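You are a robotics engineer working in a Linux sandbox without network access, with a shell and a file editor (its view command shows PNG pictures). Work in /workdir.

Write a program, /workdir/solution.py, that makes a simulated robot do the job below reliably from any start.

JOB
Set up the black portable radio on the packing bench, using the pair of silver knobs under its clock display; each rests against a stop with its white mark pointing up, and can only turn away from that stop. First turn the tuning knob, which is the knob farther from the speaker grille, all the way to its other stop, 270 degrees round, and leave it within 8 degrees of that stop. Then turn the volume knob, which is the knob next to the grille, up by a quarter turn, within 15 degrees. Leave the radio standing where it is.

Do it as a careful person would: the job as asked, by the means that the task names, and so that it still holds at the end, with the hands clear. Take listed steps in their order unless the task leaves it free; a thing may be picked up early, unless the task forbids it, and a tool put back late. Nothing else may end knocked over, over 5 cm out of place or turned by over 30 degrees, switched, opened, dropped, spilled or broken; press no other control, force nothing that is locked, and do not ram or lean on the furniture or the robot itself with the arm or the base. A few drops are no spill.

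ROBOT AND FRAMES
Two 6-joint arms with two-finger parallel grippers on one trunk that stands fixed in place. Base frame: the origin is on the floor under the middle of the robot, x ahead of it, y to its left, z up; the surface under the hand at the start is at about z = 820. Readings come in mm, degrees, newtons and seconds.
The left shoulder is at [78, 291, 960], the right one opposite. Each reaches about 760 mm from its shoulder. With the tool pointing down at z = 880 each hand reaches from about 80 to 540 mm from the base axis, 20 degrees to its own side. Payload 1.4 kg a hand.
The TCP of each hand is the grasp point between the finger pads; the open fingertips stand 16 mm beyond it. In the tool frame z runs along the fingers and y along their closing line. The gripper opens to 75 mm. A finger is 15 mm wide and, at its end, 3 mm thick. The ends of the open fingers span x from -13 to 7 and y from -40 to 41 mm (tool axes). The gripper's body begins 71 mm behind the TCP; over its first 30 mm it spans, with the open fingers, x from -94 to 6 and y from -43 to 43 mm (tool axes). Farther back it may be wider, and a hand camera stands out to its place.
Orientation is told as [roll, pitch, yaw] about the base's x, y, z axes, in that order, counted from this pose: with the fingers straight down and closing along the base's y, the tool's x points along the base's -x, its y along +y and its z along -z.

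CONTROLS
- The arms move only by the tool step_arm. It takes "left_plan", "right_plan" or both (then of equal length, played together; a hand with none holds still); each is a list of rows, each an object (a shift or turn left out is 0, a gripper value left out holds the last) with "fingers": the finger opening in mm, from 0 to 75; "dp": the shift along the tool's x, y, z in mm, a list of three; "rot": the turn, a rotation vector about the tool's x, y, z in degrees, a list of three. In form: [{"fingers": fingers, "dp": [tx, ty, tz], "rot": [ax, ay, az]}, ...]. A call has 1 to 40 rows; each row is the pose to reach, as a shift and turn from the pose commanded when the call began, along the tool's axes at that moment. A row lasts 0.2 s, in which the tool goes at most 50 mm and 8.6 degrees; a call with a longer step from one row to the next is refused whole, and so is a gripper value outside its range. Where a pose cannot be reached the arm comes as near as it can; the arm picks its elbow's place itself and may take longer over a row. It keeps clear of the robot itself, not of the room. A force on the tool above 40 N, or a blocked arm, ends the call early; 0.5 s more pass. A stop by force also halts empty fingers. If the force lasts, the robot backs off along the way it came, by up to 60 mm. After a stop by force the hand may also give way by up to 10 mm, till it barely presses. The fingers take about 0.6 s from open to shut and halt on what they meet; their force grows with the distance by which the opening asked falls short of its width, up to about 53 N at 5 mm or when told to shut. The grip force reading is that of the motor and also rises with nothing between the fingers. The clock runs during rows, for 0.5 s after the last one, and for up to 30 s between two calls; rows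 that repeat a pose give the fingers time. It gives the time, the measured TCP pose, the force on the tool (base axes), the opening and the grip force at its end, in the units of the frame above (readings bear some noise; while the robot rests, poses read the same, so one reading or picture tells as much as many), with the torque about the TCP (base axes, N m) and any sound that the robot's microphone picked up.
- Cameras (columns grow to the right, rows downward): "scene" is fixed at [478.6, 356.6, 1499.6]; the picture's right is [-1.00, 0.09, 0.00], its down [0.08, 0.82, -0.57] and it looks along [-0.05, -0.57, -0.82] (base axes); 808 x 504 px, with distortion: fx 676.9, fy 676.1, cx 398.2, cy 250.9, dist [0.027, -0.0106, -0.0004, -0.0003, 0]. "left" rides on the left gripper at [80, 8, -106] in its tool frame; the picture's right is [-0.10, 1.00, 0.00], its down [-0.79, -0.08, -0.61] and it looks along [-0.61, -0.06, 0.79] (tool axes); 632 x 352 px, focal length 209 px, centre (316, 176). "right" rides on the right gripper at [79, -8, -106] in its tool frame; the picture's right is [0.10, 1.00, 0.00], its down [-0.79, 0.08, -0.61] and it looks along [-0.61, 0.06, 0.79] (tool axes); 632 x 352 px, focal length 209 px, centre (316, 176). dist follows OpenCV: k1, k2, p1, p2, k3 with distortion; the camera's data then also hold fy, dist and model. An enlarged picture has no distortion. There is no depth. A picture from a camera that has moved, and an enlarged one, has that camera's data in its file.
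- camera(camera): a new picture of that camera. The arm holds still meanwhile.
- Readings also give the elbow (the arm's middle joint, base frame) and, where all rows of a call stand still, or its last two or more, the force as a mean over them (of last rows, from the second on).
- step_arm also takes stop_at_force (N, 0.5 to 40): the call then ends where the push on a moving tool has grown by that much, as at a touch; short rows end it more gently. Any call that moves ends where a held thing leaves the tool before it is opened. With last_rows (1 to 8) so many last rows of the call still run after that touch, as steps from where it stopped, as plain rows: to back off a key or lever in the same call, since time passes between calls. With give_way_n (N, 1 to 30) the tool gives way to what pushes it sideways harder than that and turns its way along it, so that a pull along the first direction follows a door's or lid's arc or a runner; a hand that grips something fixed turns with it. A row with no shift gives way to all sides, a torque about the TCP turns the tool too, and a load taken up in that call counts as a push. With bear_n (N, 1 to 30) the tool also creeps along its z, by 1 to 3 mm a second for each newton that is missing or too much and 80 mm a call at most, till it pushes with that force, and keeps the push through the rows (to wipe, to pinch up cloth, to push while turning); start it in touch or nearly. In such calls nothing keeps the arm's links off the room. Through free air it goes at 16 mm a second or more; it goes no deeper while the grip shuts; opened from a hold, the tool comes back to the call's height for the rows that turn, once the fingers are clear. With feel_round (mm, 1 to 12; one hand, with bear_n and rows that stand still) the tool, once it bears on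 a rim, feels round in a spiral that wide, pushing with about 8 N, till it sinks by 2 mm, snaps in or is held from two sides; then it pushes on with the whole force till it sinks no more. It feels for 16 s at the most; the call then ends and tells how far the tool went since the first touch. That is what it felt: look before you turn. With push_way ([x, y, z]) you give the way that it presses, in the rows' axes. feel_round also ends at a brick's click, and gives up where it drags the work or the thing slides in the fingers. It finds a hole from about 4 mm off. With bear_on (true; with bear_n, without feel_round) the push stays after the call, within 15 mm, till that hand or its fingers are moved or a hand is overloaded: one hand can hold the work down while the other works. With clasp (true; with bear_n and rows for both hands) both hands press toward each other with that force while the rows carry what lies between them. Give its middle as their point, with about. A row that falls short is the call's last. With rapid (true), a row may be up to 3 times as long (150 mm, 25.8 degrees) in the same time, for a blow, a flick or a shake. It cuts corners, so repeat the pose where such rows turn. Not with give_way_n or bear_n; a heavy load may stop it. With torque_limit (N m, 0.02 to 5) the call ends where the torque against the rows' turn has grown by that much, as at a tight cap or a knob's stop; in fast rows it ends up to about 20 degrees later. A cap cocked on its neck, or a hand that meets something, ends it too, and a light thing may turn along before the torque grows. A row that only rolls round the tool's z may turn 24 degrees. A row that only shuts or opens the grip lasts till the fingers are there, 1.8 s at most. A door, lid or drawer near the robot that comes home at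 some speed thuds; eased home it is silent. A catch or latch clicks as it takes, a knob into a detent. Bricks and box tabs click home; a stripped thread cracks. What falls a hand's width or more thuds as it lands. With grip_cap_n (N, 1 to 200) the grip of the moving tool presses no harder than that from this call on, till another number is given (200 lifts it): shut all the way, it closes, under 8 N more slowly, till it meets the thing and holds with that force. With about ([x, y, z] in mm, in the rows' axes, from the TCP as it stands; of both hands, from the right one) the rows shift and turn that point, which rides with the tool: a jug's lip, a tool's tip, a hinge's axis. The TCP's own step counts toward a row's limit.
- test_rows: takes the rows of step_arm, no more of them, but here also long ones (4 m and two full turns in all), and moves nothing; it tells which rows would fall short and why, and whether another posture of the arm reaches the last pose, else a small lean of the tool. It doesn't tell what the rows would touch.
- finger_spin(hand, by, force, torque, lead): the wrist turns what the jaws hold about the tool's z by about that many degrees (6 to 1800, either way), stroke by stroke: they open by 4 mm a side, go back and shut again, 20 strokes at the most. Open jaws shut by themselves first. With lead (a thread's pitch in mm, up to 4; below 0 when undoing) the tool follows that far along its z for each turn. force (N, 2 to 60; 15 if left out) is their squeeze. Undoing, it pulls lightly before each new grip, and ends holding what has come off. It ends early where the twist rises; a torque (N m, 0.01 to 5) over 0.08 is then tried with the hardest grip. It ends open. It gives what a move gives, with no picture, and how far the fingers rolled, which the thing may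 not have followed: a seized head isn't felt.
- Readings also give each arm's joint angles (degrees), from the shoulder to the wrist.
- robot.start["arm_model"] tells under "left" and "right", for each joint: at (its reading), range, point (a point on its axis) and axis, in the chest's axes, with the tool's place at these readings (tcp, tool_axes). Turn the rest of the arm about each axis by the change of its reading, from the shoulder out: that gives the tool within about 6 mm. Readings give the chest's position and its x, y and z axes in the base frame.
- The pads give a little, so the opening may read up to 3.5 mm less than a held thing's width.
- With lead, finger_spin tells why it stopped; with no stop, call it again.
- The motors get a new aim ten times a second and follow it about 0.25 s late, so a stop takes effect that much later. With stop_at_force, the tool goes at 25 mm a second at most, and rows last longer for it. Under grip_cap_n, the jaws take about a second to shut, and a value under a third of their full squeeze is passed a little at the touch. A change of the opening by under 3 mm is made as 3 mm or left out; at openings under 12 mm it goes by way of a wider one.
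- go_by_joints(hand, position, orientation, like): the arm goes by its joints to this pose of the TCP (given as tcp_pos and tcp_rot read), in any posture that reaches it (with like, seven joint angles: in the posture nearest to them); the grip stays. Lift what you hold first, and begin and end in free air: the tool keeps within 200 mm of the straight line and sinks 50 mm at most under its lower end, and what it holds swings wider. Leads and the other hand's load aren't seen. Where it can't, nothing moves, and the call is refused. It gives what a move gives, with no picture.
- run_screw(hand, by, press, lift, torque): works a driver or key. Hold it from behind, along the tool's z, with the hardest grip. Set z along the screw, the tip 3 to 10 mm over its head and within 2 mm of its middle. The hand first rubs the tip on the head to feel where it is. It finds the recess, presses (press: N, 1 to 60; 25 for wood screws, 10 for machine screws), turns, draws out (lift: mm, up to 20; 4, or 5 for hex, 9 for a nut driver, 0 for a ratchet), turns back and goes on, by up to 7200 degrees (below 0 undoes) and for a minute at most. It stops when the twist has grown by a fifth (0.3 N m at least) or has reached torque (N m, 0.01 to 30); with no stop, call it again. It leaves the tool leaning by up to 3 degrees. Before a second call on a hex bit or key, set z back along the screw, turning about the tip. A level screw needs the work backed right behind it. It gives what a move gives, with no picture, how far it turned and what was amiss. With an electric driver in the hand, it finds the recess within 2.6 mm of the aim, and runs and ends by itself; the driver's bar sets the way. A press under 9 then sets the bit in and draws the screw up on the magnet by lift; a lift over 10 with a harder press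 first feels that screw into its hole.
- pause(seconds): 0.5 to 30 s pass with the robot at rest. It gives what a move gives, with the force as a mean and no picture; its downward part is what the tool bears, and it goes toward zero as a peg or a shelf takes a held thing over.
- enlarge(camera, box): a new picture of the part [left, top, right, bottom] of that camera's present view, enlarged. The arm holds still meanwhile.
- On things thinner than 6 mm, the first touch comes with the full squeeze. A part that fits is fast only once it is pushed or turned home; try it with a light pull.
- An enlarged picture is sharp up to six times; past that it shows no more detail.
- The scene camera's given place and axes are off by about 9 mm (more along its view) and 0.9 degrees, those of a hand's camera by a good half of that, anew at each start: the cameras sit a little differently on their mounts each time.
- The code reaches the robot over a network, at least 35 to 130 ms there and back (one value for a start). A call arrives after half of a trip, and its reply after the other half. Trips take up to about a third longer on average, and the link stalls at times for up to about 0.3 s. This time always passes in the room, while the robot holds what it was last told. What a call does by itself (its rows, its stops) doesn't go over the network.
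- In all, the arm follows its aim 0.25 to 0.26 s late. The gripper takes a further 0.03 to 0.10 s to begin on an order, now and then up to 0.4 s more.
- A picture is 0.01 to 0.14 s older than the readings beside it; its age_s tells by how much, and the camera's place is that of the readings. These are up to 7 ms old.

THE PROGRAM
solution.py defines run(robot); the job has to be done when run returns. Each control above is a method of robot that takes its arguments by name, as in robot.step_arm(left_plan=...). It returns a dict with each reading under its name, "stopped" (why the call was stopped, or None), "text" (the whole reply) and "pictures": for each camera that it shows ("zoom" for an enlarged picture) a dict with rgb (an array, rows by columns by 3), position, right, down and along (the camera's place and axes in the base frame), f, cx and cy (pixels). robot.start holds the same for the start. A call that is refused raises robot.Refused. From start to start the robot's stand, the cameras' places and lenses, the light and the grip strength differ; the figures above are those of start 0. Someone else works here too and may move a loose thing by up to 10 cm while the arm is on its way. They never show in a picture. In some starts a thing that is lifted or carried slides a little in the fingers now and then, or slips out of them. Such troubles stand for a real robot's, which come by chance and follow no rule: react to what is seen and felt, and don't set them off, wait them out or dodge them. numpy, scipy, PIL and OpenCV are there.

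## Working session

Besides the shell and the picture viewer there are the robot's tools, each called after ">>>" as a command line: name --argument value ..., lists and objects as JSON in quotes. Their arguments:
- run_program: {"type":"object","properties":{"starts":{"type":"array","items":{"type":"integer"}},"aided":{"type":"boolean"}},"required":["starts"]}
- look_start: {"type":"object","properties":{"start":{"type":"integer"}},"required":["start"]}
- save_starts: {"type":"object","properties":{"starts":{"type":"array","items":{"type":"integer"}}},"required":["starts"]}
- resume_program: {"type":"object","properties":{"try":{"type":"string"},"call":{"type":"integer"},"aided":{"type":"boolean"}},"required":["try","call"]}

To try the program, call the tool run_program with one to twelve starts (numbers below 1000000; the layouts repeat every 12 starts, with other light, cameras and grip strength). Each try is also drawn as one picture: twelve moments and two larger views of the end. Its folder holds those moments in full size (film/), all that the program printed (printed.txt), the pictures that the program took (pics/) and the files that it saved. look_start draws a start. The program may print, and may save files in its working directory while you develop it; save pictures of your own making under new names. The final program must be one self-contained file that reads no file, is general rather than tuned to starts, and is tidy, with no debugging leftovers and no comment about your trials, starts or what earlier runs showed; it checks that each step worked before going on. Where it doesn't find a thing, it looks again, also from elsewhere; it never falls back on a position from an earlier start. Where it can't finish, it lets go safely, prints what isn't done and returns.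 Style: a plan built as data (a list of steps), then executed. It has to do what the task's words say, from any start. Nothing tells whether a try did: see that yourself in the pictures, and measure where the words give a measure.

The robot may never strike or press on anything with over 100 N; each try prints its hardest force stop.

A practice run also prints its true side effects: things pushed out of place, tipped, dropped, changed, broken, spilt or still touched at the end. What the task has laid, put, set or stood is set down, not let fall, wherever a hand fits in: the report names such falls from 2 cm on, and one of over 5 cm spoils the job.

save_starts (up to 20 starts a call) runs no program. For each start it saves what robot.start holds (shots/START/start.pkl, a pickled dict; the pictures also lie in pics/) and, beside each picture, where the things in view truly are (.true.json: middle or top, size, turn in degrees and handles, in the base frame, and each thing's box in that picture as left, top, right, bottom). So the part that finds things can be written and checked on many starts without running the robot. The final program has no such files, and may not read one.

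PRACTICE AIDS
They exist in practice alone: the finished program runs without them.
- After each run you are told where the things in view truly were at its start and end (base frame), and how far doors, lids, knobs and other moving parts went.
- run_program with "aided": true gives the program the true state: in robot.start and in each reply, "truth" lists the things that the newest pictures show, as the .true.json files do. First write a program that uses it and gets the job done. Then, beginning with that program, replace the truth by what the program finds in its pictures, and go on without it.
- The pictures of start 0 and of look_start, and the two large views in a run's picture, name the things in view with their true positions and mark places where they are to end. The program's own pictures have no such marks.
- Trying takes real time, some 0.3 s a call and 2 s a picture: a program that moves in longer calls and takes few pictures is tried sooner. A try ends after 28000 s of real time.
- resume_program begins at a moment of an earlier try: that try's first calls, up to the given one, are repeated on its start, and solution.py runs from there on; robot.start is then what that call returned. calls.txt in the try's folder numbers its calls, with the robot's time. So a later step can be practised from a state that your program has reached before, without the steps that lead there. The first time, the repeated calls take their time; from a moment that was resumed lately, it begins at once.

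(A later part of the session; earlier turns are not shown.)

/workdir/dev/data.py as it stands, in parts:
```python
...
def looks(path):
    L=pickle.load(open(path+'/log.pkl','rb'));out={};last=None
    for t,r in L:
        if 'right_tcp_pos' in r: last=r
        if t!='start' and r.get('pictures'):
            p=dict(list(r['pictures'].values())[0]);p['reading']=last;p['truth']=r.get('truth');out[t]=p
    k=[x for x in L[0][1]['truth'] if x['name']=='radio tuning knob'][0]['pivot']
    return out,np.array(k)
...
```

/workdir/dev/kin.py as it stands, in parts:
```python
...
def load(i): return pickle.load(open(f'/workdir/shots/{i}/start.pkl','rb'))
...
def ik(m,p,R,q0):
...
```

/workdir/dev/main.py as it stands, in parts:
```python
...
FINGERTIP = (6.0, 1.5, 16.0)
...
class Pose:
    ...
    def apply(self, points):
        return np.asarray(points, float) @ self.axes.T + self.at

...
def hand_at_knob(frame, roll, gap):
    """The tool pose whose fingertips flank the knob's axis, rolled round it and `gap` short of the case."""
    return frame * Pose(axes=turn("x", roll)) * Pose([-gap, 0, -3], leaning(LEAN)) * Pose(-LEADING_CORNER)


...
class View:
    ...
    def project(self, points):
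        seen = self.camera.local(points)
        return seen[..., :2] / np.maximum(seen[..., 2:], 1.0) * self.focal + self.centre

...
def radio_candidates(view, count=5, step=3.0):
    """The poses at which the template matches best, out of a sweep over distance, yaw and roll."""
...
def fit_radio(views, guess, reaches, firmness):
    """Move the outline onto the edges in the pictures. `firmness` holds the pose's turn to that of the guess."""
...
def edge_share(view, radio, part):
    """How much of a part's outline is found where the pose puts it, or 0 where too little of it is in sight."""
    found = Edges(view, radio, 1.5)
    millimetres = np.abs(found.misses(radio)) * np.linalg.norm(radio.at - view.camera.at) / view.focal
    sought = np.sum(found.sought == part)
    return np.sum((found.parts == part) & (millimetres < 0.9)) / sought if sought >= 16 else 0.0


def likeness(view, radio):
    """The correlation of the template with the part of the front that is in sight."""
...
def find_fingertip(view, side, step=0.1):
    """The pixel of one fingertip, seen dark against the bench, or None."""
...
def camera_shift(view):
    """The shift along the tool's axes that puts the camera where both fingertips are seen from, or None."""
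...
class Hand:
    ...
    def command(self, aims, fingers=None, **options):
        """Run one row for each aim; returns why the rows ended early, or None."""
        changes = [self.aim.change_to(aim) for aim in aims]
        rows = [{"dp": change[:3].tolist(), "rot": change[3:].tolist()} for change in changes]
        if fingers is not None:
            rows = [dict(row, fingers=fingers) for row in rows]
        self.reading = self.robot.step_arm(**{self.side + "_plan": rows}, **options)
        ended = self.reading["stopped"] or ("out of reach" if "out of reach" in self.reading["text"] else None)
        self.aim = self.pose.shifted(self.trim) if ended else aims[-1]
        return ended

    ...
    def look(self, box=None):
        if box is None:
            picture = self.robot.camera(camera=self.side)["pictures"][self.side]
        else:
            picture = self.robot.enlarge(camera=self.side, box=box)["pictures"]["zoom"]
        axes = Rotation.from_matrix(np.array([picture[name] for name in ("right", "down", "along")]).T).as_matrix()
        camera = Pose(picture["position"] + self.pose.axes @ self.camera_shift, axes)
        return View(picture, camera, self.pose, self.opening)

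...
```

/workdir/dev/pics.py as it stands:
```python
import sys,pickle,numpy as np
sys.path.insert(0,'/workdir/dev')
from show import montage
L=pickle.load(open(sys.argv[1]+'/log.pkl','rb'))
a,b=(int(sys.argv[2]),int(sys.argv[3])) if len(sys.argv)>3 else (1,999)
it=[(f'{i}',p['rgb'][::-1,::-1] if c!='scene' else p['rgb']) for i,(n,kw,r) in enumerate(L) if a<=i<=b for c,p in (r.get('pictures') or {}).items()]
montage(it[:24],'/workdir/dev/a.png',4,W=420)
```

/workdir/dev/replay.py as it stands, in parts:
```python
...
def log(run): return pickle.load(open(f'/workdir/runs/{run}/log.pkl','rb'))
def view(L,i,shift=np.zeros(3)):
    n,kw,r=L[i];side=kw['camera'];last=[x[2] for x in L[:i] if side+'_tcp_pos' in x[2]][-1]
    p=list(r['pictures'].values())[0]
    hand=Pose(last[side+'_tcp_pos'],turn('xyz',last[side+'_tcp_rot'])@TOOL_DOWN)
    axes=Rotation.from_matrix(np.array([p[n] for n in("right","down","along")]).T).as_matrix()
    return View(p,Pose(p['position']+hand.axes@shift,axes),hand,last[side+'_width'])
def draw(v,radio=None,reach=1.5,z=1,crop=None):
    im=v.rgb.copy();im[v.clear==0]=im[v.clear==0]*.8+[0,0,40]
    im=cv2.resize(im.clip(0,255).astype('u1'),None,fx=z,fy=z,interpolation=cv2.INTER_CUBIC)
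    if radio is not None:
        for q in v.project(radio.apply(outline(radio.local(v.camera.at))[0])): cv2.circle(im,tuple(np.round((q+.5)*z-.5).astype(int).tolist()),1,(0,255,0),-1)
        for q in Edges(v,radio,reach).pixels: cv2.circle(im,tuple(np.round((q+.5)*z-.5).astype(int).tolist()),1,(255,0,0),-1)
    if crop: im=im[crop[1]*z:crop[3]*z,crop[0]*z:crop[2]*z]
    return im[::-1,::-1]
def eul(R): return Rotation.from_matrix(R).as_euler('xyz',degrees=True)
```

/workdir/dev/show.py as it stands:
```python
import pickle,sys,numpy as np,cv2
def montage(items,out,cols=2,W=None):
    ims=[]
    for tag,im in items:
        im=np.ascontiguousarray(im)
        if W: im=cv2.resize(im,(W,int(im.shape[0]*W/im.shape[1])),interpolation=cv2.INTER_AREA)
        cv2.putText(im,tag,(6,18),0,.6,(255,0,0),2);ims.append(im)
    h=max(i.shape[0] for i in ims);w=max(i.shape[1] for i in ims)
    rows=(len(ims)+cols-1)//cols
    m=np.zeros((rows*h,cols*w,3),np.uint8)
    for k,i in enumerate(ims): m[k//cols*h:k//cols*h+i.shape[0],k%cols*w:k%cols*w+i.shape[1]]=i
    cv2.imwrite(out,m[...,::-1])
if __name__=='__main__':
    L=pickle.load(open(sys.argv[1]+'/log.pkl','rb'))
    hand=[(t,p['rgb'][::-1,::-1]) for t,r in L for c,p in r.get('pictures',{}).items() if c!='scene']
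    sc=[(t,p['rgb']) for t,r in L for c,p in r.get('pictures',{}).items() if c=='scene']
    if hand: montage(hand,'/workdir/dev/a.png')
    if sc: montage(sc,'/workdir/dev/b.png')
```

```bash
cd /workdir; cut -c1-260 runs/007_start1/notes.txt; cat runs/007_start2/notes.txt | cut -c1-260; python3 dev/pics.py runs/007_start2
```

```text
#1 t2.2 l n8  p [290.7, 332.1, 1008.0] F [1.9, 0.0, -1.1] T [0.05, -0.04, 0.03] w 75.0 0.1    || [452.0, 50.0, 916.0] -90.0 0 0.0 0.0
#2 t3.6 r n4  p [249.1, -81.2, 1006.6] F [0.2, 0.2, -0.5] T [0.05, 0.05, -0.03] w 75.0 0.0    || [452.0, 50.0, 916.0] -90.0 0 0.0 0.0
#3 t6.7 r n13  p [254.8, -19.7, 992.0] F [-0.3, 1.2, 1.4] T [-0.01, 0.05, 0.03] w 75.0 0.1    || [452.0, 50.0, 916.0] -90.0 0 0.0 0.0
#4 cam  || [452.0, 50.0, 916.0] -90.0 0 0.0 0.0
#5 t10.9 r n11  p [275.7, -28.6, 942.2] F [-3.7, -3.2, 0.0] T [-0.04, -0.05, -0.08] w 75.0 0.0    || [452.0, 50.0, 916.0] -90.0 0 0.0 0.0
shift [ 1.9  0.6 -0.9]
#7 t12.8 r n6  p [307.4, -47.5, 942.7] F [1.5, 4.0, 1.4] T [0.01, 0.04, 0.01] w 75.0 0.0    || [452.0, 50.0, 916.0] -90.0 0 0.0 0.0
#8 cam  || [452.0, 50.0, 916.0] -90.0 0 0.0 0.0
track tuning [412.2 -51.  878.5] [ 0.3 -0.1 -1.8] [1.  1.  1.  0.8] mark 359.6
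#10 t15.7 r n10  p [332.9, -49.1, 881.8] F [-1.2, 1.0, 3.5] T [-0.09, 0.04, -0.02] w 40.9 0.1    || [452.0, 50.0, 916.0] -90.0 0 0.0 0.0
#11 cam  || [452.0, 50.0, 916.0] -90.0 0 0.0 0.0
track tuning [413.5 -50.7 873. ] [ 1.6  1.  -1.9] [0.9 1.  1.  0.8] mark 0.1
#13 t17.4 r n4  p [365.2, -52.4, 879.1] F [-1.7, -0.9, 1.5] T [0.05, 0.0, -0.05] w 40.9 0.1    || [452.0, 50.0, 916.0] -90.0 0 0.0 0.0
#14 cam  || [452.0, 50.0, 916.0] -90.0 0 0.0 0.0
track tuning [414.  -49.3 873.5] [ 1.5  0.8 -1.9] [0.9 1.  1.  0.8] mark 359.8
#16 t20.4 r n11  p [367.5, -48.0, 877.5] F [-1.1, -4.0, 1.2] T [0.12, -0.02, 0.02] w 40.9 0.1    || [452.0, 50.0, 916.0] -90.0 0 0.0 0.0
#17 cam  || [452.0, 50.0, 916.0] -90.0 0 0.0 0.0
track tuning [410.6 -48.2 877.7] [ 1.1 -0.5 -1.7] [1.  1.  1.  0.8] mark 359.5
drift [ 3.4 -1.1 -4.2]
#19 t21.7 r n2  p [368.4, -47.6, 880.0] F [-1.4, -3.0, 0.6] T [0.01, 0.07, 0.02] w 40.9 0.3    || [452.0, 50.0, 916.0] -90.0 0 0.0 0.0
  miss [2.1 1.  0. ] trim [0. 0. 0.]
#20 t23.2 r n4  p [386.3, -48.2, 881.4] F [-3.9, -3.1, 0.5] T [0.01, -0.03, -0.06] w 40.9 0.1    || [452.0, 50.0, 916.0] -90.0 0 0.0 0.0
  miss [ 2.7  1.  -1.2] trim [0. 0. 0.]
#21 t24.1 r n2  p [388.2, -47.9, 880.2] F [-1.7, -2.8, 0.5] T [-0.02, 0.0, -0.07] w 40.9 0.0    || [452.0, 50.0, 916.0] -90.0 0 0.0 0.0
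  miss [ 0.8  0.7 -0. ] trim [ 1.9  0.7 -0.8]
#22 t26.1 r n2 {'grip_cap_n': 15.0} p [389.0, -47.9, 880.8] F [-2.1, -2.0, 0.8] T [0.06, -0.11, 0.01] w 26.6 17.4    || [452.0, 50.0, 916.0] -90.0 0 0.0 0.0
#23 t31.8 r n21 {'torque_limit': 0.3} p [391.2, -50.9, 877.1] F [-3.7, -1.5, 3.6] T [-0.15, 0.08, -0.09] w 26.6 17.7    || [452.0, 50.0, 916.0] -90.0 0 57.4 0.0
#24 t33.0 r n2  p [392.1, -52.2, 874.8] F [-2.2, -1.4, 2.2] T [-0.04, 0.03, -0.01] w 40.7 0.1    || [452.0, 50.0, 916.0] -90.0 0 57.4 0.0
#25 t34.3 r n4  p [368.3, -50.9, 868.1] F [2.9, -1.0, -2.4] T [-0.07, 0.05, 0.06] w 40.7 0.1    || [452.0, 50.0, 916.0] -90.0 0 57.4 0.0
#26 cam  || [452.0, 50.0, 916.0] -90.0 0 57.4 0.0
track tuning [413.1 -48.  874. ] [ 1.5  0.8 -1.7] [0.9 1.  1.  0.8] mark 56.1
#28 t37.4 r n11  p [367.6, -46.2, 877.5] F [-1.4, -1.4, 1.0] T [0.08, 0.06, 0.03] w 40.7 0.0    || [452.0, 50.0, 916.0] -90.0 0 57.4 0.0
#29 cam  || [452.0, 50.0, 916.0] -90.0 0 57.4 0.0
track tuning [410.5 -48.3 877.8] [ 1.1 -0.5 -1.7] [1.  1.  1.  0.8] mark 56.6
drift [ 2.6  0.3 -3.8]
#31 t38.6 r n2  p [370.2, -46.2, 880.4] F [-0.1, -1.1, 1.0] T [0.04, 0.04, -0.02] w 40.7 0.0    || [452.0, 50.0, 916.0] -90.0 0 57.4 0.0
  miss [ 0.2 -0.5 -0.3] trim [ 1.9  0.7 -0.8]
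#32 t40.0 r n4  p [388.2, -49.9, 880.2] F [-1.7, -2.1, 1.9] T [-0.01, 0.04, -0.05] w 40.7 0.1    || [452.0, 50.0, 916.0] -90.0 0 57.4 0.0
  miss [0.7 2.6 0.1] trim [ 1.9  0.7 -0.8]
#33 t41.0 r n2  p [390.1, -46.3, 880.2] F [-3.2, -4.0, 0.9] T [0.02, -0.02, 0.0] w 40.7 0.0    || [452.0, 50.0, 916.0] -90.0 0 57.4 0.0
  miss [-1.2 -1.   0.1] trim [ 2.4  2.6 -0.8]
#34 t42.8 r n2 {'grip_cap_n': 15.0} p [390.7, -47.6, 879.8] F [-3.0, -0.5, 0.3] T [-0.02, 0.02, -0.05] w 27.5 10.1    || [452.0, 50.0, 916.0] -90.0 0 57.2 0.0
#35 t50.4 r n21 {'torque_limit': 0.3} p [392.6, -49.2, 876.4] F [-2.8, -0.1, 3.5] T [-0.13, 0.06, -0.06] w 27.5 10.1  ['heard: click']  || [452.0, 50.0, 916.0] -90.0 0 114.3 0.0
#36 t52.0 r n2  p [392.4, -49.0, 876.6] F [-0.8, 0.4, -0.4] T [0.0, 0.0, -0.02] w 41.4 0.0    || [452.0, 50.0, 916.0] -90.0 0 114.2 0.0
#37 t53.4 r n4  p [369.9, -46.8, 872.7] F [2.6, 2.0, -4.0] T [-0.05, 0.03, 0.06] w 41.4 0.0    || [452.0, 50.0, 916.0] -90.0 0 114.2 0.0
#38 cam  || [452.0, 50.0, 916.0] -90.0 0 114.2 0.0
track tuning [412.8 -47.9 874.1] [ 1.6  0.7 -1.7] [1.  1.  1.  0.8] mark 113.2
#40 t56.4 r n11  p [368.5, -43.5, 876.8] F [-1.2, -4.1, 0.1] T [0.04, -0.01, 0.04] w 41.4 0.0    || [452.0, 50.0, 916.0] -90.0 0 114.2 0.0
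#41 cam  || [452.0, 50.0, 916.0] -90.0 0 114.2 0.0
track tuning [410.7 -48.1 877.7] [ 1.1 -0.6 -1.7] [1.  1.  1.  0.8] mark 114.3
drift [ 2.1  0.2 -3.6]
#43 t57.6 r n2  p [372.4, -42.3, 880.2] F [-0.9, -1.0, 0.4] T [0.07, 0.07, 0.03] w 41.4 0.2    || [452.0, 50.0, 916.0] -90.0 0 114.2 0.0
  miss [-1.8 -4.2 -0.2] trim [ 2.4  2.6 -0.8]
#44 t58.6 r n2  p [370.8, -45.2, 878.7] F [1.7, 2.4, 0.5] T [-0.02, 0.14, 0.1] w 41.4 0.0    || [452.0, 50.0, 916.0] -90.0 0 114.2 0.0
  miss [-0.2 -1.3  1.3] trim [ 1.1 -0.3 -0.9]
#45 t60.0 r n4  p [386.5, -48.5, 880.3] F [-1.9, -2.7, 0.5] T [-0.04, 0.04, -0.03] w 41.4 0.2    || [452.0, 50.0, 916.0] -90.0 0 114.2 0.0
  miss [ 2.6  1.5 -0.1] trim [ 1.1 -0.3 -0.9]
#46 t61.0 r n2  p [388.6, -47.8, 881.2] F [-1.9, -2.1, 1.1] T [-0.03, -0.01, -0.01] w 41.4 0.1    || [452.0, 50.0, 916.0] -90.0 0 114.2 0.0
  miss [ 0.5  0.8 -1. ] trim [ 3.   0.7 -1. ]
#47 t63.1 r n2 {'grip_cap_n': 15.0} p [390.2, -47.2, 881.8] F [-1.0, -1.7, 0.6] T [0.0, -0.03, 0.0] w 26.8 12.3    || [452.0, 50.0, 916.0] -90.0 0 114.0 0.0
#48 t69.5 r n21 {'torque_limit': 0.3} p [392.2, -50.6, 877.6] F [-5.8, -2.3, 4.8] T [-0.12, 0.04, -0.1] w 26.8 12.5    || [452.0, 50.0, 916.0] -90.0 0 170.3 0.0
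#49 t70.7 r n2  p [392.4, -50.7, 876.0] F [-2.1, -0.5, 3.8] T [-0.06, 0.01, -0.05] w 40.9 0.2    || [452.0, 50.0, 916.0] -90.0 0 170.3 0.0
#50 t72.3 r n4  p [371.3, -50.2, 870.0] F [2.8, 1.5, -3.4] T [-0.06, 0.04, 0.05] w 40.9 0.1    || [452.0, 50.0, 916.0] -90.0 0 170.4 0.0
#51 cam  || [452.0, 50.0, 916.0] -90.0 0 170.4 0.0
track tuning [413.  -47.8 874.2] [ 1.6  0.8 -1.7] [0.9 1.  1.  0.8] mark None
#53 t75.4 r n11  p [369.7, -45.2, 877.7] F [-0.5, -1.3, 0.4] T [0.06, 0.03, 0.05] w 40.9 0.0    || [452.0, 50.0, 916.0] -90.0 0 170.4 0.0
#54 cam  || [452.0, 50.0, 916.0] -90.0 0 170.4 0.0
track tuning [410.8 -48.1 877.6] [ 1.1 -0.5 -1.6] [0.9 1.  1.  0.8] mark 170.7
drift [ 2.2  0.2 -3.5]
#56 t76.7 r n2  p [373.0, -45.9, 880.4] F [-0.9, -2.3, 1.2] T [0.02, 0.0, 0.0] w 40.9 0.1    || [452.0, 50.0, 916.0] -90.0 0 170.4 0.0
  miss [-2.2 -0.6 -0.4] trim [ 3.   0.7 -1. ]
#57 t78.0 r n4  p [389.0, -49.4, 880.6] F [-2.3, -3.3, 1.0] T [-0.04, 0.0, -0.1] w 40.9 0.1    || [452.0, 50.0, 916.0] -90.0 0 170.4 0.0
  miss [ 0.3  2.4 -0.4] trim [ 3.   0.7 -1. ]
#58 t79.0 r n2  p [390.0, -47.0, 881.1] F [-1.7, -3.1, 0.7] T [0.02, 0.01, -0.03] w 40.9 0.0    || [452.0, 50.0, 916.0] -90.0 0 170.4 0.0
  miss [-0.7 -0.  -0.9] trim [ 3.1  2.4 -1.3]
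#59 t80.8 r n2 {'grip_cap_n': 15.0} p [390.3, -47.6, 879.8] F [-1.8, -2.5, -0.3] T [0.05, -0.07, 0.0] w 27.1 17.1    || [452.0, 50.0, 916.0] -90.0 0 170.4 0.0
#60 t87.5 r n21 {'torque_limit': 0.3} p [392.4, -49.3, 876.7] F [-3.7, -1.9, 4.6] T [-0.14, 0.07, -0.11] w 27.3 16.9  ['heard: click']  || [452.0, 50.0, 916.0] -90.0 0 227.3 0.0
#61 t88.7 r n2  p [391.8, -48.4, 876.6] F [-3.9, -1.2, 4.3] T [-0.05, 0.02, -0.07] w 41.1 0.0    || [452.0, 50.0, 916.0] -90.0 0 227.3 0.0
#62 t90.1 r n4  p [369.2, -47.2, 870.0] F [1.9, -0.1, -2.3] T [-0.09, 0.06, 0.06] w 41.1 0.0    || [452.0, 50.0, 916.0] -90.0 0 227.3 0.0
#63 cam  || [452.0, 50.0, 916.0] -90.0 0 227.3 0.0
track tuning [412.7 -47.7 873.8] [ 1.6  0.9 -1.7] [1.  1.  1.  0.8] mark None
#65 t93.2 r n11  p [369.5, -44.5, 876.9] F [-2.2, -3.4, 1.6] T [0.07, -0.05, 0.02] w 41.1 0.1    || [452.0, 50.0, 916.0] -90.0 0 227.3 0.0
#66 cam  || [452.0, 50.0, 916.0] -90.0 0 227.3 0.0
track tuning [410.7 -47.8 877.8] [ 1.1 -0.6 -1.6] [1.  1.  1.  0.8] mark None
drift [ 2.   0.1 -4. ]
#68 t94.4 r n2  p [373.3, -44.6, 879.0] F [-1.4, -3.2, 0.8] T [0.07, 0.06, 0.02] w 41.1 0.0    || [452.0, 50.0, 916.0] -90.0 0 227.3 0.0
  miss [-2.7 -1.7  1.1] trim [ 3.1  2.4 -1.3]
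#69 t95.4 r n2  p [373.2, -44.5, 879.1] F [0.6, -0.7, -0.2] T [0.07, 0.0, 0.01] w 41.1 0.2    || [452.0, 50.0, 916.0] -90.0 0 227.3 0.0
  miss [-2.6 -1.8  1. ] trim [ 1.3  1.2 -0.5]
#70 t96.4 r n2  p [372.1, -44.9, 878.6] F [0.7, 1.5, -0.9] T [0.04, 0.0, 0.03] w 41.1 0.1    || [452.0, 50.0, 916.0] -90.0 0 227.3 0.0
  miss [-1.5 -1.4  1.5] trim [-0.6 -0.1  0.2]
#71 t97.3 r n2  p [371.1, -45.3, 878.5] F [1.7, 2.8, -0.3] T [0.09, 0.03, 0.07] w 41.1 0.1    || [452.0, 50.0, 916.0] -90.0 0 227.3 0.0
  miss [-0.5 -1.   1.6] trim [-1.6 -1.   1.3]
#72 t98.7 r n4  p [385.1, -49.0, 883.1] F [-1.2, -0.8, 1.2] T [-0.04, -0.01, -0.1] w 41.1 0.0    || [452.0, 50.0, 916.0] -90.0 0 227.3 0.0
  miss [ 4.   2.2 -2.8] trim [-1.6 -1.   1.3]
#73 t99.7 r n2  p [387.5, -47.3, 880.9] F [-2.3, -2.3, 0.3] T [0.02, 0.01, -0.09] w 41.1 0.1    || [452.0, 50.0, 916.0] -90.0 0 227.3 0.0
  miss [ 1.6  0.5 -0.6] trim [ 1.2  0.5 -0.7]
#74 t101.7 r n2 {'grip_cap_n': 15.0} p [389.0, -47.3, 881.7] F [-2.2, -2.0, 0.5] T [0.08, -0.1, -0.13] w 26.6 17.4    || [452.0, 50.0, 916.0] -90.0 0 226.9 0.0
#75 t108.0 r n21 {'torque_limit': 0.3} p [390.4, -49.6, 877.3] F [-0.4, -0.1, 0.7] T [-0.01, 0.0, -0.06] w 27.1 18.9 stopped in row 19 (right hand): the torque grew by the amount asked; the commanded pose is now the measured one ['heard: click', 'stopped in ro
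#76 t109.2 r n2  p [389.7, -50.4, 874.6] F [0.3, 0.5, -2.8] T [0.02, -0.09, -0.03] w 40.9 0.1    || [452.0, 50.0, 916.0] -90.0 0 269.4 0.0
#77 t110.6 r n4  p [367.9, -48.7, 874.1] F [2.9, 1.1, -1.4] T [-0.07, -0.03, 0.07] w 40.9 0.3    || [452.0, 50.0, 916.0] -90.0 0 269.4 0.0
#78 cam  || [452.0, 50.0, 916.0] -90.0 0 269.4 0.0
track tuning [412.5 -47.9 874.1] [ 1.5  0.7 -1.7] [1.  1.  1.  0.8] mark 270.8
#80 t112.0 r n3  p [334.3, -46.4, 872.4] F [2.4, 0.3, -2.2] T [-0.07, 0.02, 0.05] w 40.9 0.0    || [452.0, 50.0, 916.0] -90.0 0 269.4 0.0
#81 t114.6 r n10  p [308.1, -48.2, 937.7] F [-1.5, -3.5, -1.3] T [0.07, 0.03, 0.01] w 74.8 0.0    || [452.0, 50.0, 916.0] -90.0 0 269.4 0.0
#82 cam  || [452.0, 50.0, 916.0] -90.0 0 269.4 0.0
track tuning [412.9 -50.6 877.8] [ 0.3  0.  -1.7] [0.9 1.  1.  0.8] mark 266.1
final tuning 266.1
#84 t116.3 r n3  p [310.5, -2.1, 941.5] F [-1.1, -4.6, -0.6] T [-0.01, 0.0, 0.03] w 74.8 0.0    || [452.0, 50.0, 916.0] -90.0 0 269.4 0.0
#85 cam  || [452.0, 50.0, 916.0] -90.0 0 269.4 0.0
track volume [412.  -50.  878.4] [ 0.7 -0.2 -1.5] [0.9 1.  1.  0.8] mark 359.2
#87 t118.7 r n5  p [334.8, -1.9, 885.9] F [-0.1, -1.9, 3.1] T [0.03, 0.09, 0.06] w 44.9 0.0    || [452.0, 50.0, 916.0] -90.0 0 269.4 0.0
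#88 cam  || [452.0, 50.0, 916.0] -90.0 0 269.4 0.0
track volume [409.1 -49.  875.9] [ 1.2 -0.3 -1.7] [0.9 1.  1.  0.8] mark 359.7
#90 t120.3 r n4  p [363.1, -5.7, 879.7] F [-2.3, -2.2, 1.5] T [-0.05, 0.03, -0.05] w 41.8 0.1    || [452.0, 50.0, 916.0] -90.0 0 269.4 0.0
#91 cam  || [452.0, 50.0, 916.0] -90.0 0 269.4 0.0
track volume [410.7 -49.9 876.2] [ 1.4 -0.2 -2.1] [0.9 1.  1.  0.8] mark 359.8
#93 t123.0 r n9  p [367.6, -0.2, 879.8] F [-0.6, -6.2, -0.1] T [0.07, 0.09, 0.04] w 41.8 0.1    || [452.0, 50.0, 916.0] -90.0 0 269.4 0.0
#94 cam  || [452.0, 50.0, 916.0] -90.0 0 269.4 0.0
track volume [408.5 -46.4 880.5] [ 1.1 -0.3 -2. ] [0.9 1.  1.  0.6] mark 359.2
drift [ 2.3 -3.5 -4. ]
#96 t124.2 r n2  p [370.8, 3.8, 884.5] F [-0.6, -5.1, 0.5] T [0.09, 0.02, 0.03] w 41.8 0.0    || [452.0, 50.0, 916.0] -90.0 0 269.4 0.0
  miss [-0.7 -0.4 -1.1] trim [ 1.2  0.5 -0.7]
#97 t125.6 r n4  p [387.3, 1.3, 886.7] F [-0.7, -0.1, 1.2] T [0.0, -0.04, -0.02] w 41.8 0.0    || [452.0, 50.0, 916.0] -90.0 0 269.4 0.0
  miss [ 1.3  1.4 -3.2] trim [ 1.2  0.5 -0.7]
#98 t126.6 r n2  p [387.9, 2.6, 884.6] F [-0.8, -1.9, 1.4] T [-0.04, -0.03, -0.01] w 41.8 0.0    || [452.0, 50.0, 916.0] -90.0 0 269.4 0.0
  miss [ 0.7  0.1 -1.1] trim [ 2.1  1.5 -2.9]
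#99 t128.6 r n2 {'grip_cap_n': 15.0} p [389.3, 3.1, 885.1] F [-0.7, 0.3, 1.0] T [-0.05, -0.01, 0.0] w 26.6 16.4    || [452.0, 50.0, 916.0] -90.0 0 269.5 0.0
#100 t135.3 r n17 {'torque_limit': 0.3} p [390.4, -1.8, 882.7] F [-3.6, 1.0, 2.9] T [-0.06, -0.04, 0.05] w 26.6 15.3    || [452.0, 50.0, 916.0] -90.0 0 269.7 42.1
#101 t136.5 r n2  p [391.8, -2.4, 880.8] F [0.5, 0.9, 1.6] T [-0.11, 0.0, -0.04] w 40.7 0.1    || [452.0, 50.0, 916.0] -90.0 0 269.7 42.1
#102 t137.9 r n4  p [369.2, -0.9, 873.4] F [1.4, -0.2, -1.5] T [0.06, 0.0, 0.08] w 40.7 0.0    || [452.0, 50.0, 916.0] -90.0 0 269.7 42.1
#103 cam  || [452.0, 50.0, 916.0] -90.0 0 269.7 42.1
track volume [409.4 -47.9 876.4] [ 1.4 -0.1 -1.8] [0.9 1.  1.  0.8] mark 41.1
#105 t140.6 r n9  p [367.1, 2.3, 877.6] F [-0.6, -4.1, 0.7] T [0.1, 0.02, -0.02] w 40.7 0.0    || [452.0, 50.0, 916.0] -90.0 0 269.7 42.1
#106 cam  || [452.0, 50.0, 916.0] -90.0 0 269.7 42.1
track volume [408.8 -46.2 880.6] [ 1.1 -0.2 -1.8] [0.9 1.  1.  0.5] mark 41.6
drift [ 0.6 -1.7 -4. ]
#108 t141.8 r n2  p [370.2, 4.3, 881.3] F [-1.4, -3.9, -0.2] T [0.12, 0.02, -0.01] w 40.7 0.1    || [452.0, 50.0, 916.0] -90.0 0 269.7 42.1
  miss [ 0.1 -0.9  2.3] trim [ 2.1  1.5 -2.9]
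#109 t142.8 r n2  p [370.8, 4.5, 882.4] F [-1.1, -2.0, -0.7] T [0.09, 0.02, 0.02] w 40.7 0.1    || [452.0, 50.0, 916.0] -90.0 0 269.7 42.1
  miss [-0.5 -1.1  1.2] trim [ 2.2  0.9 -1.2]
#110 t144.2 r n4  p [389.1, 1.4, 886.3] F [-1.6, -3.9, 1.1] T [-0.02, -0.04, -0.05] w 40.7 0.0    || [452.0, 50.0, 916.0] -90.0 0 269.7 42.1
  miss [-0.4  1.4 -2.6] trim [ 2.2  0.9 -1.2]
#111 t145.2 r n2  p [388.7, 1.6, 884.1] F [-1.5, -4.1, 0.4] T [-0.04, 0.02, 0.01] w 40.7 0.0    || [452.0, 50.0, 916.0] -90.0 0 269.7 42.1
  miss [ 0.   1.2 -0.4] trim [ 1.9  1.9 -3.1]
#112 t147.1 r n2 {'grip_cap_n': 15.0} p [389.7, 2.7, 885.0] F [-2.4, -2.6, 0.8] T [0.07, -0.07, 0.04] w 26.6 17.2    || [452.0, 50.0, 916.0] -90.0 0 269.7 42.0
#113 t153.1 r n17 {'torque_limit': 0.3} p [390.3, -1.2, 883.1] F [-2.1, 1.6, 1.9] T [0.0, -0.14, 0.06] w 26.6 17.0    || [452.0, 50.0, 916.0] -90.0 0 269.8 85.2
#114 t154.3 r n2  p [391.5, -1.0, 881.3] F [-0.7, 0.0, 1.6] T [-0.15, -0.02, -0.02] w 40.7 0.0  ['heard: click']  || [452.0, 50.0, 916.0] -90.0 0 269.8 90.6
#115 t155.7 r n4  p [370.0, 2.1, 875.5] F [2.4, 2.2, -1.8] T [0.02, 0.03, 0.08] w 40.7 0.1    || [452.0, 50.0, 916.0] -90.0 0 269.8 90.6
#116 cam  || [452.0, 50.0, 916.0] -90.0 0 269.8 90.6
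track volume [409.2 -47.8 876.7] [ 1.4 -0.2 -1.8] [1.  0.9 1.  0.8] mark 90.4
#118 t157.1 r n3  p [333.7, 2.6, 873.6] F [1.7, 2.2, -0.9] T [0.01, 0.04, 0.05] w 40.7 0.0    || [452.0, 50.0, 916.0] -90.0 0 269.8 90.6
#119 t158.7 r n5  p [307.1, 1.8, 938.6] F [-1.1, -1.3, -1.6] T [-0.01, -0.09, 0.0] w 74.6 0.0    || [452.0, 50.0, 916.0] -90.0 0 269.8 90.6
#120 cam  || [452.0, 50.0, 916.0] -90.0 0 269.8 90.6
track volume [413.4 -51.7 878. ] [ 0.8 -0.3 -1.7] [0.9 1.  1.  0.8] mark 93.5
final volume 93.5
#1 t2.2 l n8  p [292.0, 330.2, 1006.8] F [1.0, -0.6, -0.3] T [0.03, -0.06, 0.03] w 75.0 0.1    || [552.0, 50.0, 916.0] -90.0 0 0.0 0.0
#2 t3.7 r n5  p [249.4, -81.1, 1011.5] F [-1.1, -2.6, -2.0] T [0.09, 0.01, 0.02] w 75.0 0.0    || [552.0, 50.0, 916.0] -90.0 0 0.0 0.0
#3 t6.9 r n13  p [255.5, -20.0, 992.9] F [0.6, 0.6, 2.4] T [-0.01, 0.09, 0.08] w 75.0 0.0    || [552.0, 50.0, 916.0] -90.0 0 0.0 0.0
#4 cam  || [552.0, 50.0, 916.0] -90.0 0 0.0 0.0
#5 t11.2 r n11  p [360.0, -19.2, 927.6] F [-4.3, -2.5, -1.9] T [-0.01, -0.02, -0.04] w 75.0 0.0    || [552.0, 50.0, 916.0] -90.0 0 0.0 0.0
shift [-12.7  -3.5   4.9]
#7 t13.2 r n7  p [391.1, -38.7, 923.0] F [2.5, 3.5, 0.9] T [0.04, 0.09, -0.01] w 75.0 0.2    || [552.0, 50.0, 916.0] -90.0 0 0.0 0.0
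#8 cam  || [552.0, 50.0, 916.0] -90.0 0 0.0 0.0
Traceback (most recent call last):
  File "solution.py", line 500, in run
    _run(_Spy(robot))
    ~~~~^^^^^^^^^^^^^
  File "solution.py", line 466, in run
    job.set_knob("tuning", 289)
    ~~~~~~~~~~~~^^^^^^^^^^^^^^^
  File "solution.py", line 447, in set_knob
    angle = self.inspect(knob)
  File "solution.py", line 422, in inspect
    return self.observe(knob)
           ~~~~~~~~~~~~^^^^^^
  File "solution.py", line 411, in observe
    raise RadioLost("the radio went out of sight")
<run_path>.RadioLost: the radio went out of sight
```

View /workdir/dev/a.png

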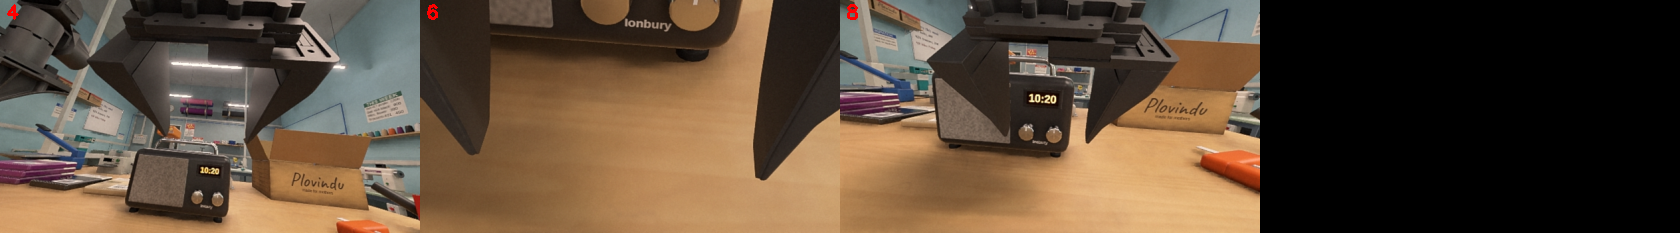

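```bash
cd /workdir; cat > dev/t4.py <<'E'
from replay import *
L=log('007_start2')
v=view(L,6)
px=[find_fingertip(v,s) for s in(-1,1)]
print(px, camera_shift(v))
tips=np.array([(FINGERTIP[0], side * (v.opening / 2 + FINGERTIP[1]), FINGERTIP[2]) for side in (-1, 1)])
print(v.project(v.hand.apply(tips)))
sh=camera_shift(v)
print(v.project(v.hand.apply(tips-sh)))
im=v.rgb.astype('u1').copy()
for p in px: cv2.circle(im,tuple(int(x) for x in p),3,(255,0,0),-1)
for p in v.project(v.hand.apply(tips)): cv2.circle(im,tuple(int(x) for x in p),3,(0,255,0),-1)
ims=[('cal',im[::-1,::-1])]
for s in (np.zeros(3),sh):
  for i in (4,8):
    v=view(L,i,s)
    if i==4: r=fit_radio([v],radio_candidates(v)[0],(10,6,3,1.5),.05); r0=r
    else: r=fit_radio([v],r0,(14,9,5,3,1.5),1.0)
    print(i,s,r.at,eul(r.axes),[edge_share(v,r,p) for p in('tuning','volume','grille')],likeness(v,r), v.hand.at)
    if s.any(): ims.append((str(i),draw(v,r,z=2,crop=(150,50,480,300))))
montage(ims,'/workdir/dev/a.png',3,W=640)
E
cd dev; python3 t4.py; grep -h shift ../runs/*/notes.txt
```

```text
[array([116.45,  79.59]), array([553.67, 117.3 ])] [-12.65  -3.53   4.94]
[[107.82 126.31]
 [510.59 159.99]]
[[116.47  79.35]
 [553.65 117.55]]
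4 [0. 0. 0.] [493.63 -38.03 861.01] [0.79 1.62 0.14] [np.float64(0.96875), np.float64(1.0), np.float64(1.0)] 0.8438932603711511 [255.5 -20.  992.9]
8 [0. 0. 0.] [495.66 -39.75 871.79] [1.06 0.86 0.72] [np.float64(0.967741935483871), np.float64(1.0), np.float64(0.873015873015873)] 0.6858888104801667 [391.1 -38.7 923. ]
4 [-12.65  -3.53   4.94] [503.01 -41.67 870.77] [0.79 1.63 0.13] [np.float64(0.96875), np.float64(1.0), np.float64(1.0)] 0.8439259283625862 [255.5 -20.  992.9]
8 [-12.65  -3.53   4.94] [508.45 -43.39 876.03] [1.06 0.9  0.71] [np.float64(0.967741935483871), np.float64(1.0), np.float64(1.0)] 0.7758745868237478 [391.1 -38.7 923. ]
shift [0.8 0.7 0.8]
shift [1.  0.7 0.6]
shift [-3.1 -4.4  6.7]
shift [1.8 4.8 1.7]
shift [ 1.8  0.6 -0.8]
shift [-2.2 -4.4  5.2]
shift [2.9 4.3 0.6]
shift [ 1.9  0.6 -0.9]
shift [-12.7  -3.5   4.9]
```

View /workdir/dev/a.png

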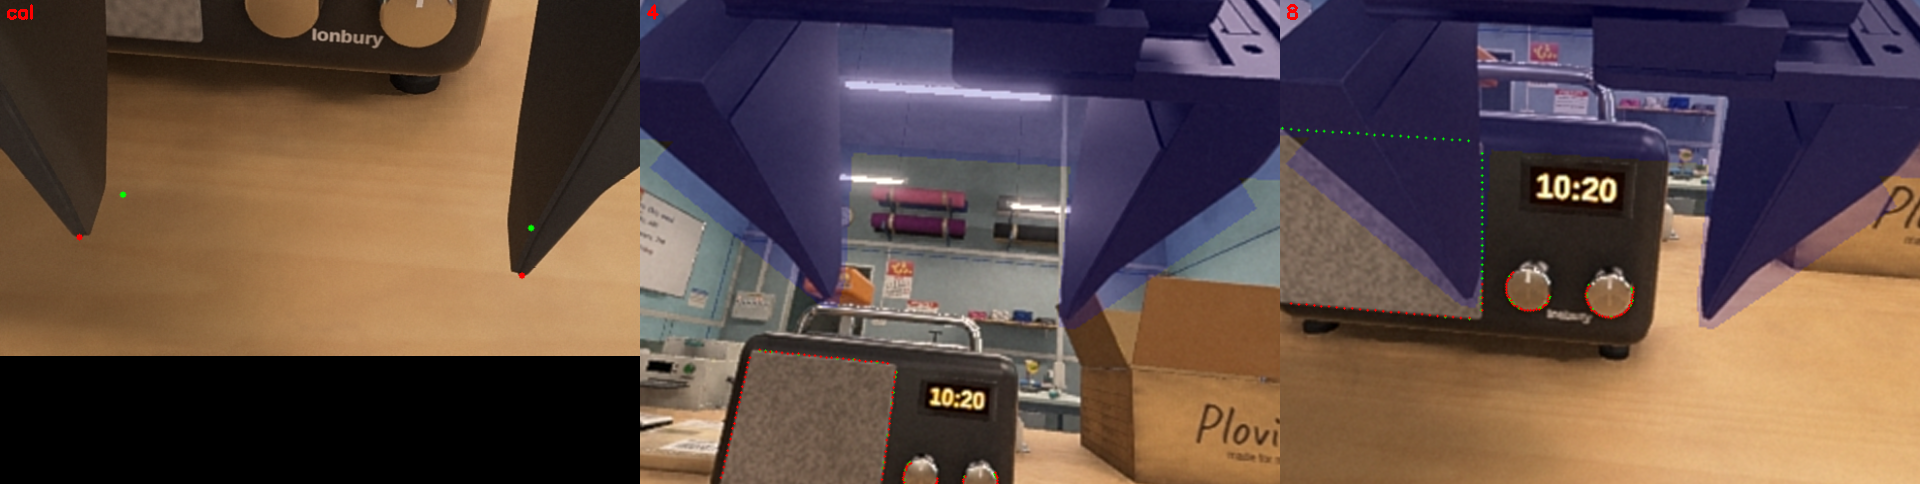

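```bash
cd /workdir; cat dev/kin.py | head -70; python3 - <<'E'
import pickle,glob,re,collections
c=collections.Counter()
for f in glob.glob('runs/*/log.pkl'):
    for n,kw,r in pickle.load(open(f,'rb')):
        if n=='step_arm':
            for l in r['text'].split('\n'):
                if not l.startswith(('left_','right_','time','chest')): c[re.sub(r'[\d.]+','N',l)[:330]]+=1
for k,v in c.most_common(): print(v,k)
for s in range(20):
    S=pickle.load(open(f'shots/{s}/start.pkl','rb'))
    p=S['pictures']['right']; print(s,p['rgb'].shape,round(p['f'],1),p['cx'],p['cy'],[k for k in p if k not in('rgb','position','right','down','along','f','cx','cy')], S['chest position'] if 'chest position' in S else '', S['right_tcp_pos'])
E
```

```text
import pickle, numpy as np
from scipy.spatial.transform import Rotation as Rot
from scipy.optimize import least_squares
R0=np.diag([-1.,1,-1])
def load(i): return pickle.load(open(f'/workdir/shots/{i}/start.pkl','rb'))
def fk(m,q,pts=False):
    R=np.eye(3);t=np.zeros(3);P=[]
    for k in range(7):
        a=np.array(m['axis'][k]);p=np.array(m['point'][k])
        P.append(R@p+t+[0,0,960])
        if not a.any(): continue
        r=Rot.from_rotvec(a/np.linalg.norm(a)*np.radians(q[k]-m['at'][k])).as_matrix()
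        t=t+R@(p-r@p);R=R@r
    out=R@np.array(m['tcp'])+t+[0,0,960],R@np.array(m['tool_axes']).T
    return out+(P,) if pts else out
def ik(m,p,R,q0):
    idx=[0,1,3,4,5,6]
    def f(x):
        q=np.zeros(7);q[idx]=x
        a,b=fk(m,q)
        return np.r_[a-p,200*Rot.from_matrix(b@R.T).as_rotvec()]
    rg=np.array(m['range'])[idx]
    r=least_squares(f,np.clip(np.array(q0)[idx],rg[:,0]+.1,rg[:,1]-.1),bounds=(rg[:,0],rg[:,1]))
    q=np.zeros(7);q[idx]=r.x
    return q,np.linalg.norm(r.fun)
def grip(theta,phi,yaw=0):
    return Rot.from_euler('z',yaw,degrees=True).as_matrix()@Rot.from_euler('x',phi,degrees=True).as_matrix()@Rot.from_euler('y',-(90-theta),degrees=True).as_matrix()@R0
if __name__=='__main__':
    np.set_printoptions(precision=0,suppress=True,linewidth=150)
    s=load(0)
    for hand in ['right','left']:
      m=s['arm_model'][hand]
      for k in [(395,-49),(495,-49),(445,48)]:
        print(hand,k)
        q=m['at']
        for phi in [-60,-45,-30,0,30,45,60]:
            q,e=ik(m,np.array([*k,876.]),grip(30,phi),q)
            print('  ',phi,q,round(e,1),fk(m,q,True)[2][3:6])Traceback (most recent call last):
  File "<stdin>", line 4, in <module>
ValueError: not enough values to unpack (expected 3, got 2)
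```

```bash
cd /workdir; python3 - <<'E'
import pickle,glob,re,collections
c=collections.Counter()
for f in glob.glob('runs/00[4-9]*/log.pkl'):
    for e in pickle.load(open(f,'rb')):
        if len(e)!=3: continue
        n,kw,r=e
        if n=='step_arm':
            for l in r['text'].split('\n'):
                if not l.startswith(('left_','right_','time','chest')): c[re.sub(r'[\d.]+','N',l)[:400]]+=1
for k,v in c.most_common(): print(v,k)
for s in range(20):
    S=pickle.load(open(f'shots/{s}/start.pkl','rb'))
    p=S['pictures']['right']; print(s,p['rgb'].shape,round(p['f'],1),p['cx'],p['cy'],[k for k in p if k not in('rgb','position','right','down','along','f','cx','cy')], S['chest position'] if 'chest position' in S else '', S['right_tcp_pos'])
E
cd dev; cat > t5.py <<'E'
from kin import *
from main import *
np.set_printoptions(precision=0,suppress=True,linewidth=150)
s=load(0)
for hand in ['right','left']:
  m=s['arm_model'][hand]
  print(hand)
  for x in (310,360,410,510,610):
    row=[]
    for y in (-150,-50,0,50,100,150):
        worst=0
        for ky,rolls in ((0,(20,-10,48)),(47,(-10,-38,10))):
          q=m['at']
          for roll in rolls:
            for gap in (31,6.5,65):
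                p=hand_at_knob(Pose([x,y+ky,876]),roll,gap)
                q,e=ik(m,p.at,p.axes,q); worst=max(worst,e)
        row.append(round(worst))
    print(x,row)
E
python3 t5.py
```

```text
243 right joints allow a turn about the tool's z of: [N, -N]
9 left joints allow a turn about the tool's z of: [N, -N]
4 heard: click
1 stopped in row N (right hand): the torque grew by the amount asked; the commanded pose is now the measured one
0 (352, 632, 3) 209.2 316.0 176.0 ['age_s'] [-0.2, -0.1, 960.1] [312.2, -110.4, 987.4]
1 (352, 632, 3) 209.2 316.0 176.0 ['age_s'] [-0.1, 0.2, 960.2] [308.9, -123.6, 987.6]
2 (352, 632, 3) 209.2 316.0 176.0 ['age_s'] [0.0, -0.0, 959.9] [287.5, -168.8, 987.0]
3 (352, 632, 3) 209.2 316.0 176.0 ['age_s'] [0.0, -0.2, 959.9] [253.4, -103.0, 1014.1]
4 (352, 632, 3) 209.2 316.0 176.0 ['age_s'] [0.1, -0.0, 960.0] [308.0, -125.6, 987.3]
5 (352, 632, 3) 209.2 316.0 176.0 ['age_s'] [0.0, 0.1, 959.8] [304.2, -144.7, 990.3]
6 (352, 632, 3) 209.2 316.0 176.0 ['age_s'] [0.1, 0.0, 959.9] [305.2, -127.1, 986.8]
7 (352, 632, 3) 209.2 316.0 176.0 ['age_s'] [-0.1, 0.1, 960.2] [301.2, -144.9, 1021.3]
8 (352, 632, 3) 209.2 316.0 176.0 ['age_s'] [-0.1, 0.1, 960.2] [260.4, -84.7, 986.6]
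9 (352, 632, 3) 209.2 316.0 176.0 ['age_s'] [0.2, 0.1, 959.9] [309.9, -125.5, 987.3]
10 (352, 632, 3) 209.2 316.0 176.0 ['age_s'] [-0.0, 0.0, 960.0] [306.5, -128.9, 987.1]
11 (352, 632, 3) 209.2 316.0 176.0 ['age_s'] [0.1, -0.1, 960.1] [289.9, -165.8, 987.0]
12 (352, 632, 3) 209.2 316.0 176.0 ['age_s'] [-0.2, -0.2, 960.0] [310.8, -112.7, 988.3]
13 (352, 632, 3) 209.2 316.0 176.0 ['age_s'] [0.1, 0.0, 959.9] [251.1, -104.3, 1030.6]
14 (352, 632, 3) 209.2 316.0 176.0 ['age_s'] [0.0, 0.0, 960.1] [291.5, -162.7, 987.1]
15 (352, 632, 3) 209.2 316.0 176.0 ['age_s'] [0.1, -0.1, 959.9] [287.6, -168.3, 1012.9]
16 (352, 632, 3) 209.2 316.0 176.0 ['age_s'] [0.0, -0.1, 960.0] [309.8, -134.1, 990.6]
17 (352, 632, 3) 209.2 316.0 176.0 ['age_s'] [0.1, -0.1, 960.0] [287.6, -169.0, 986.7]
18 (352, 632, 3) 209.2 316.0 176.0 ['age_s'] [-0.1, -0.1, 960.0] [246.8, -112.3, 1022.0]
19 (352, 632, 3) 209.2 316.0 176.0 ['age_s'] [0.2, 0.1, 960.0] [310.3, -124.0, 987.3]
right
310 [41, 0, 0, 8, 24, 43]
360 [36, 0, 0, 0, 14, 38]
410 [12, 0, 0, 0, 9, 35]
510 [0, 0, 0, 0, 19, 46]
610 [0, 0, 0, 21, 48, 75]
left
310 [39, 10, 0, 6, 24, 32]
360 [29, 0, 0, 0, 20, 30]
410 [24, 0, 0, 0, 0, 10]
510 [29, 0, 0, 0, 0, 0]
610 [56, 4, 0, 0, 0, 0]
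```

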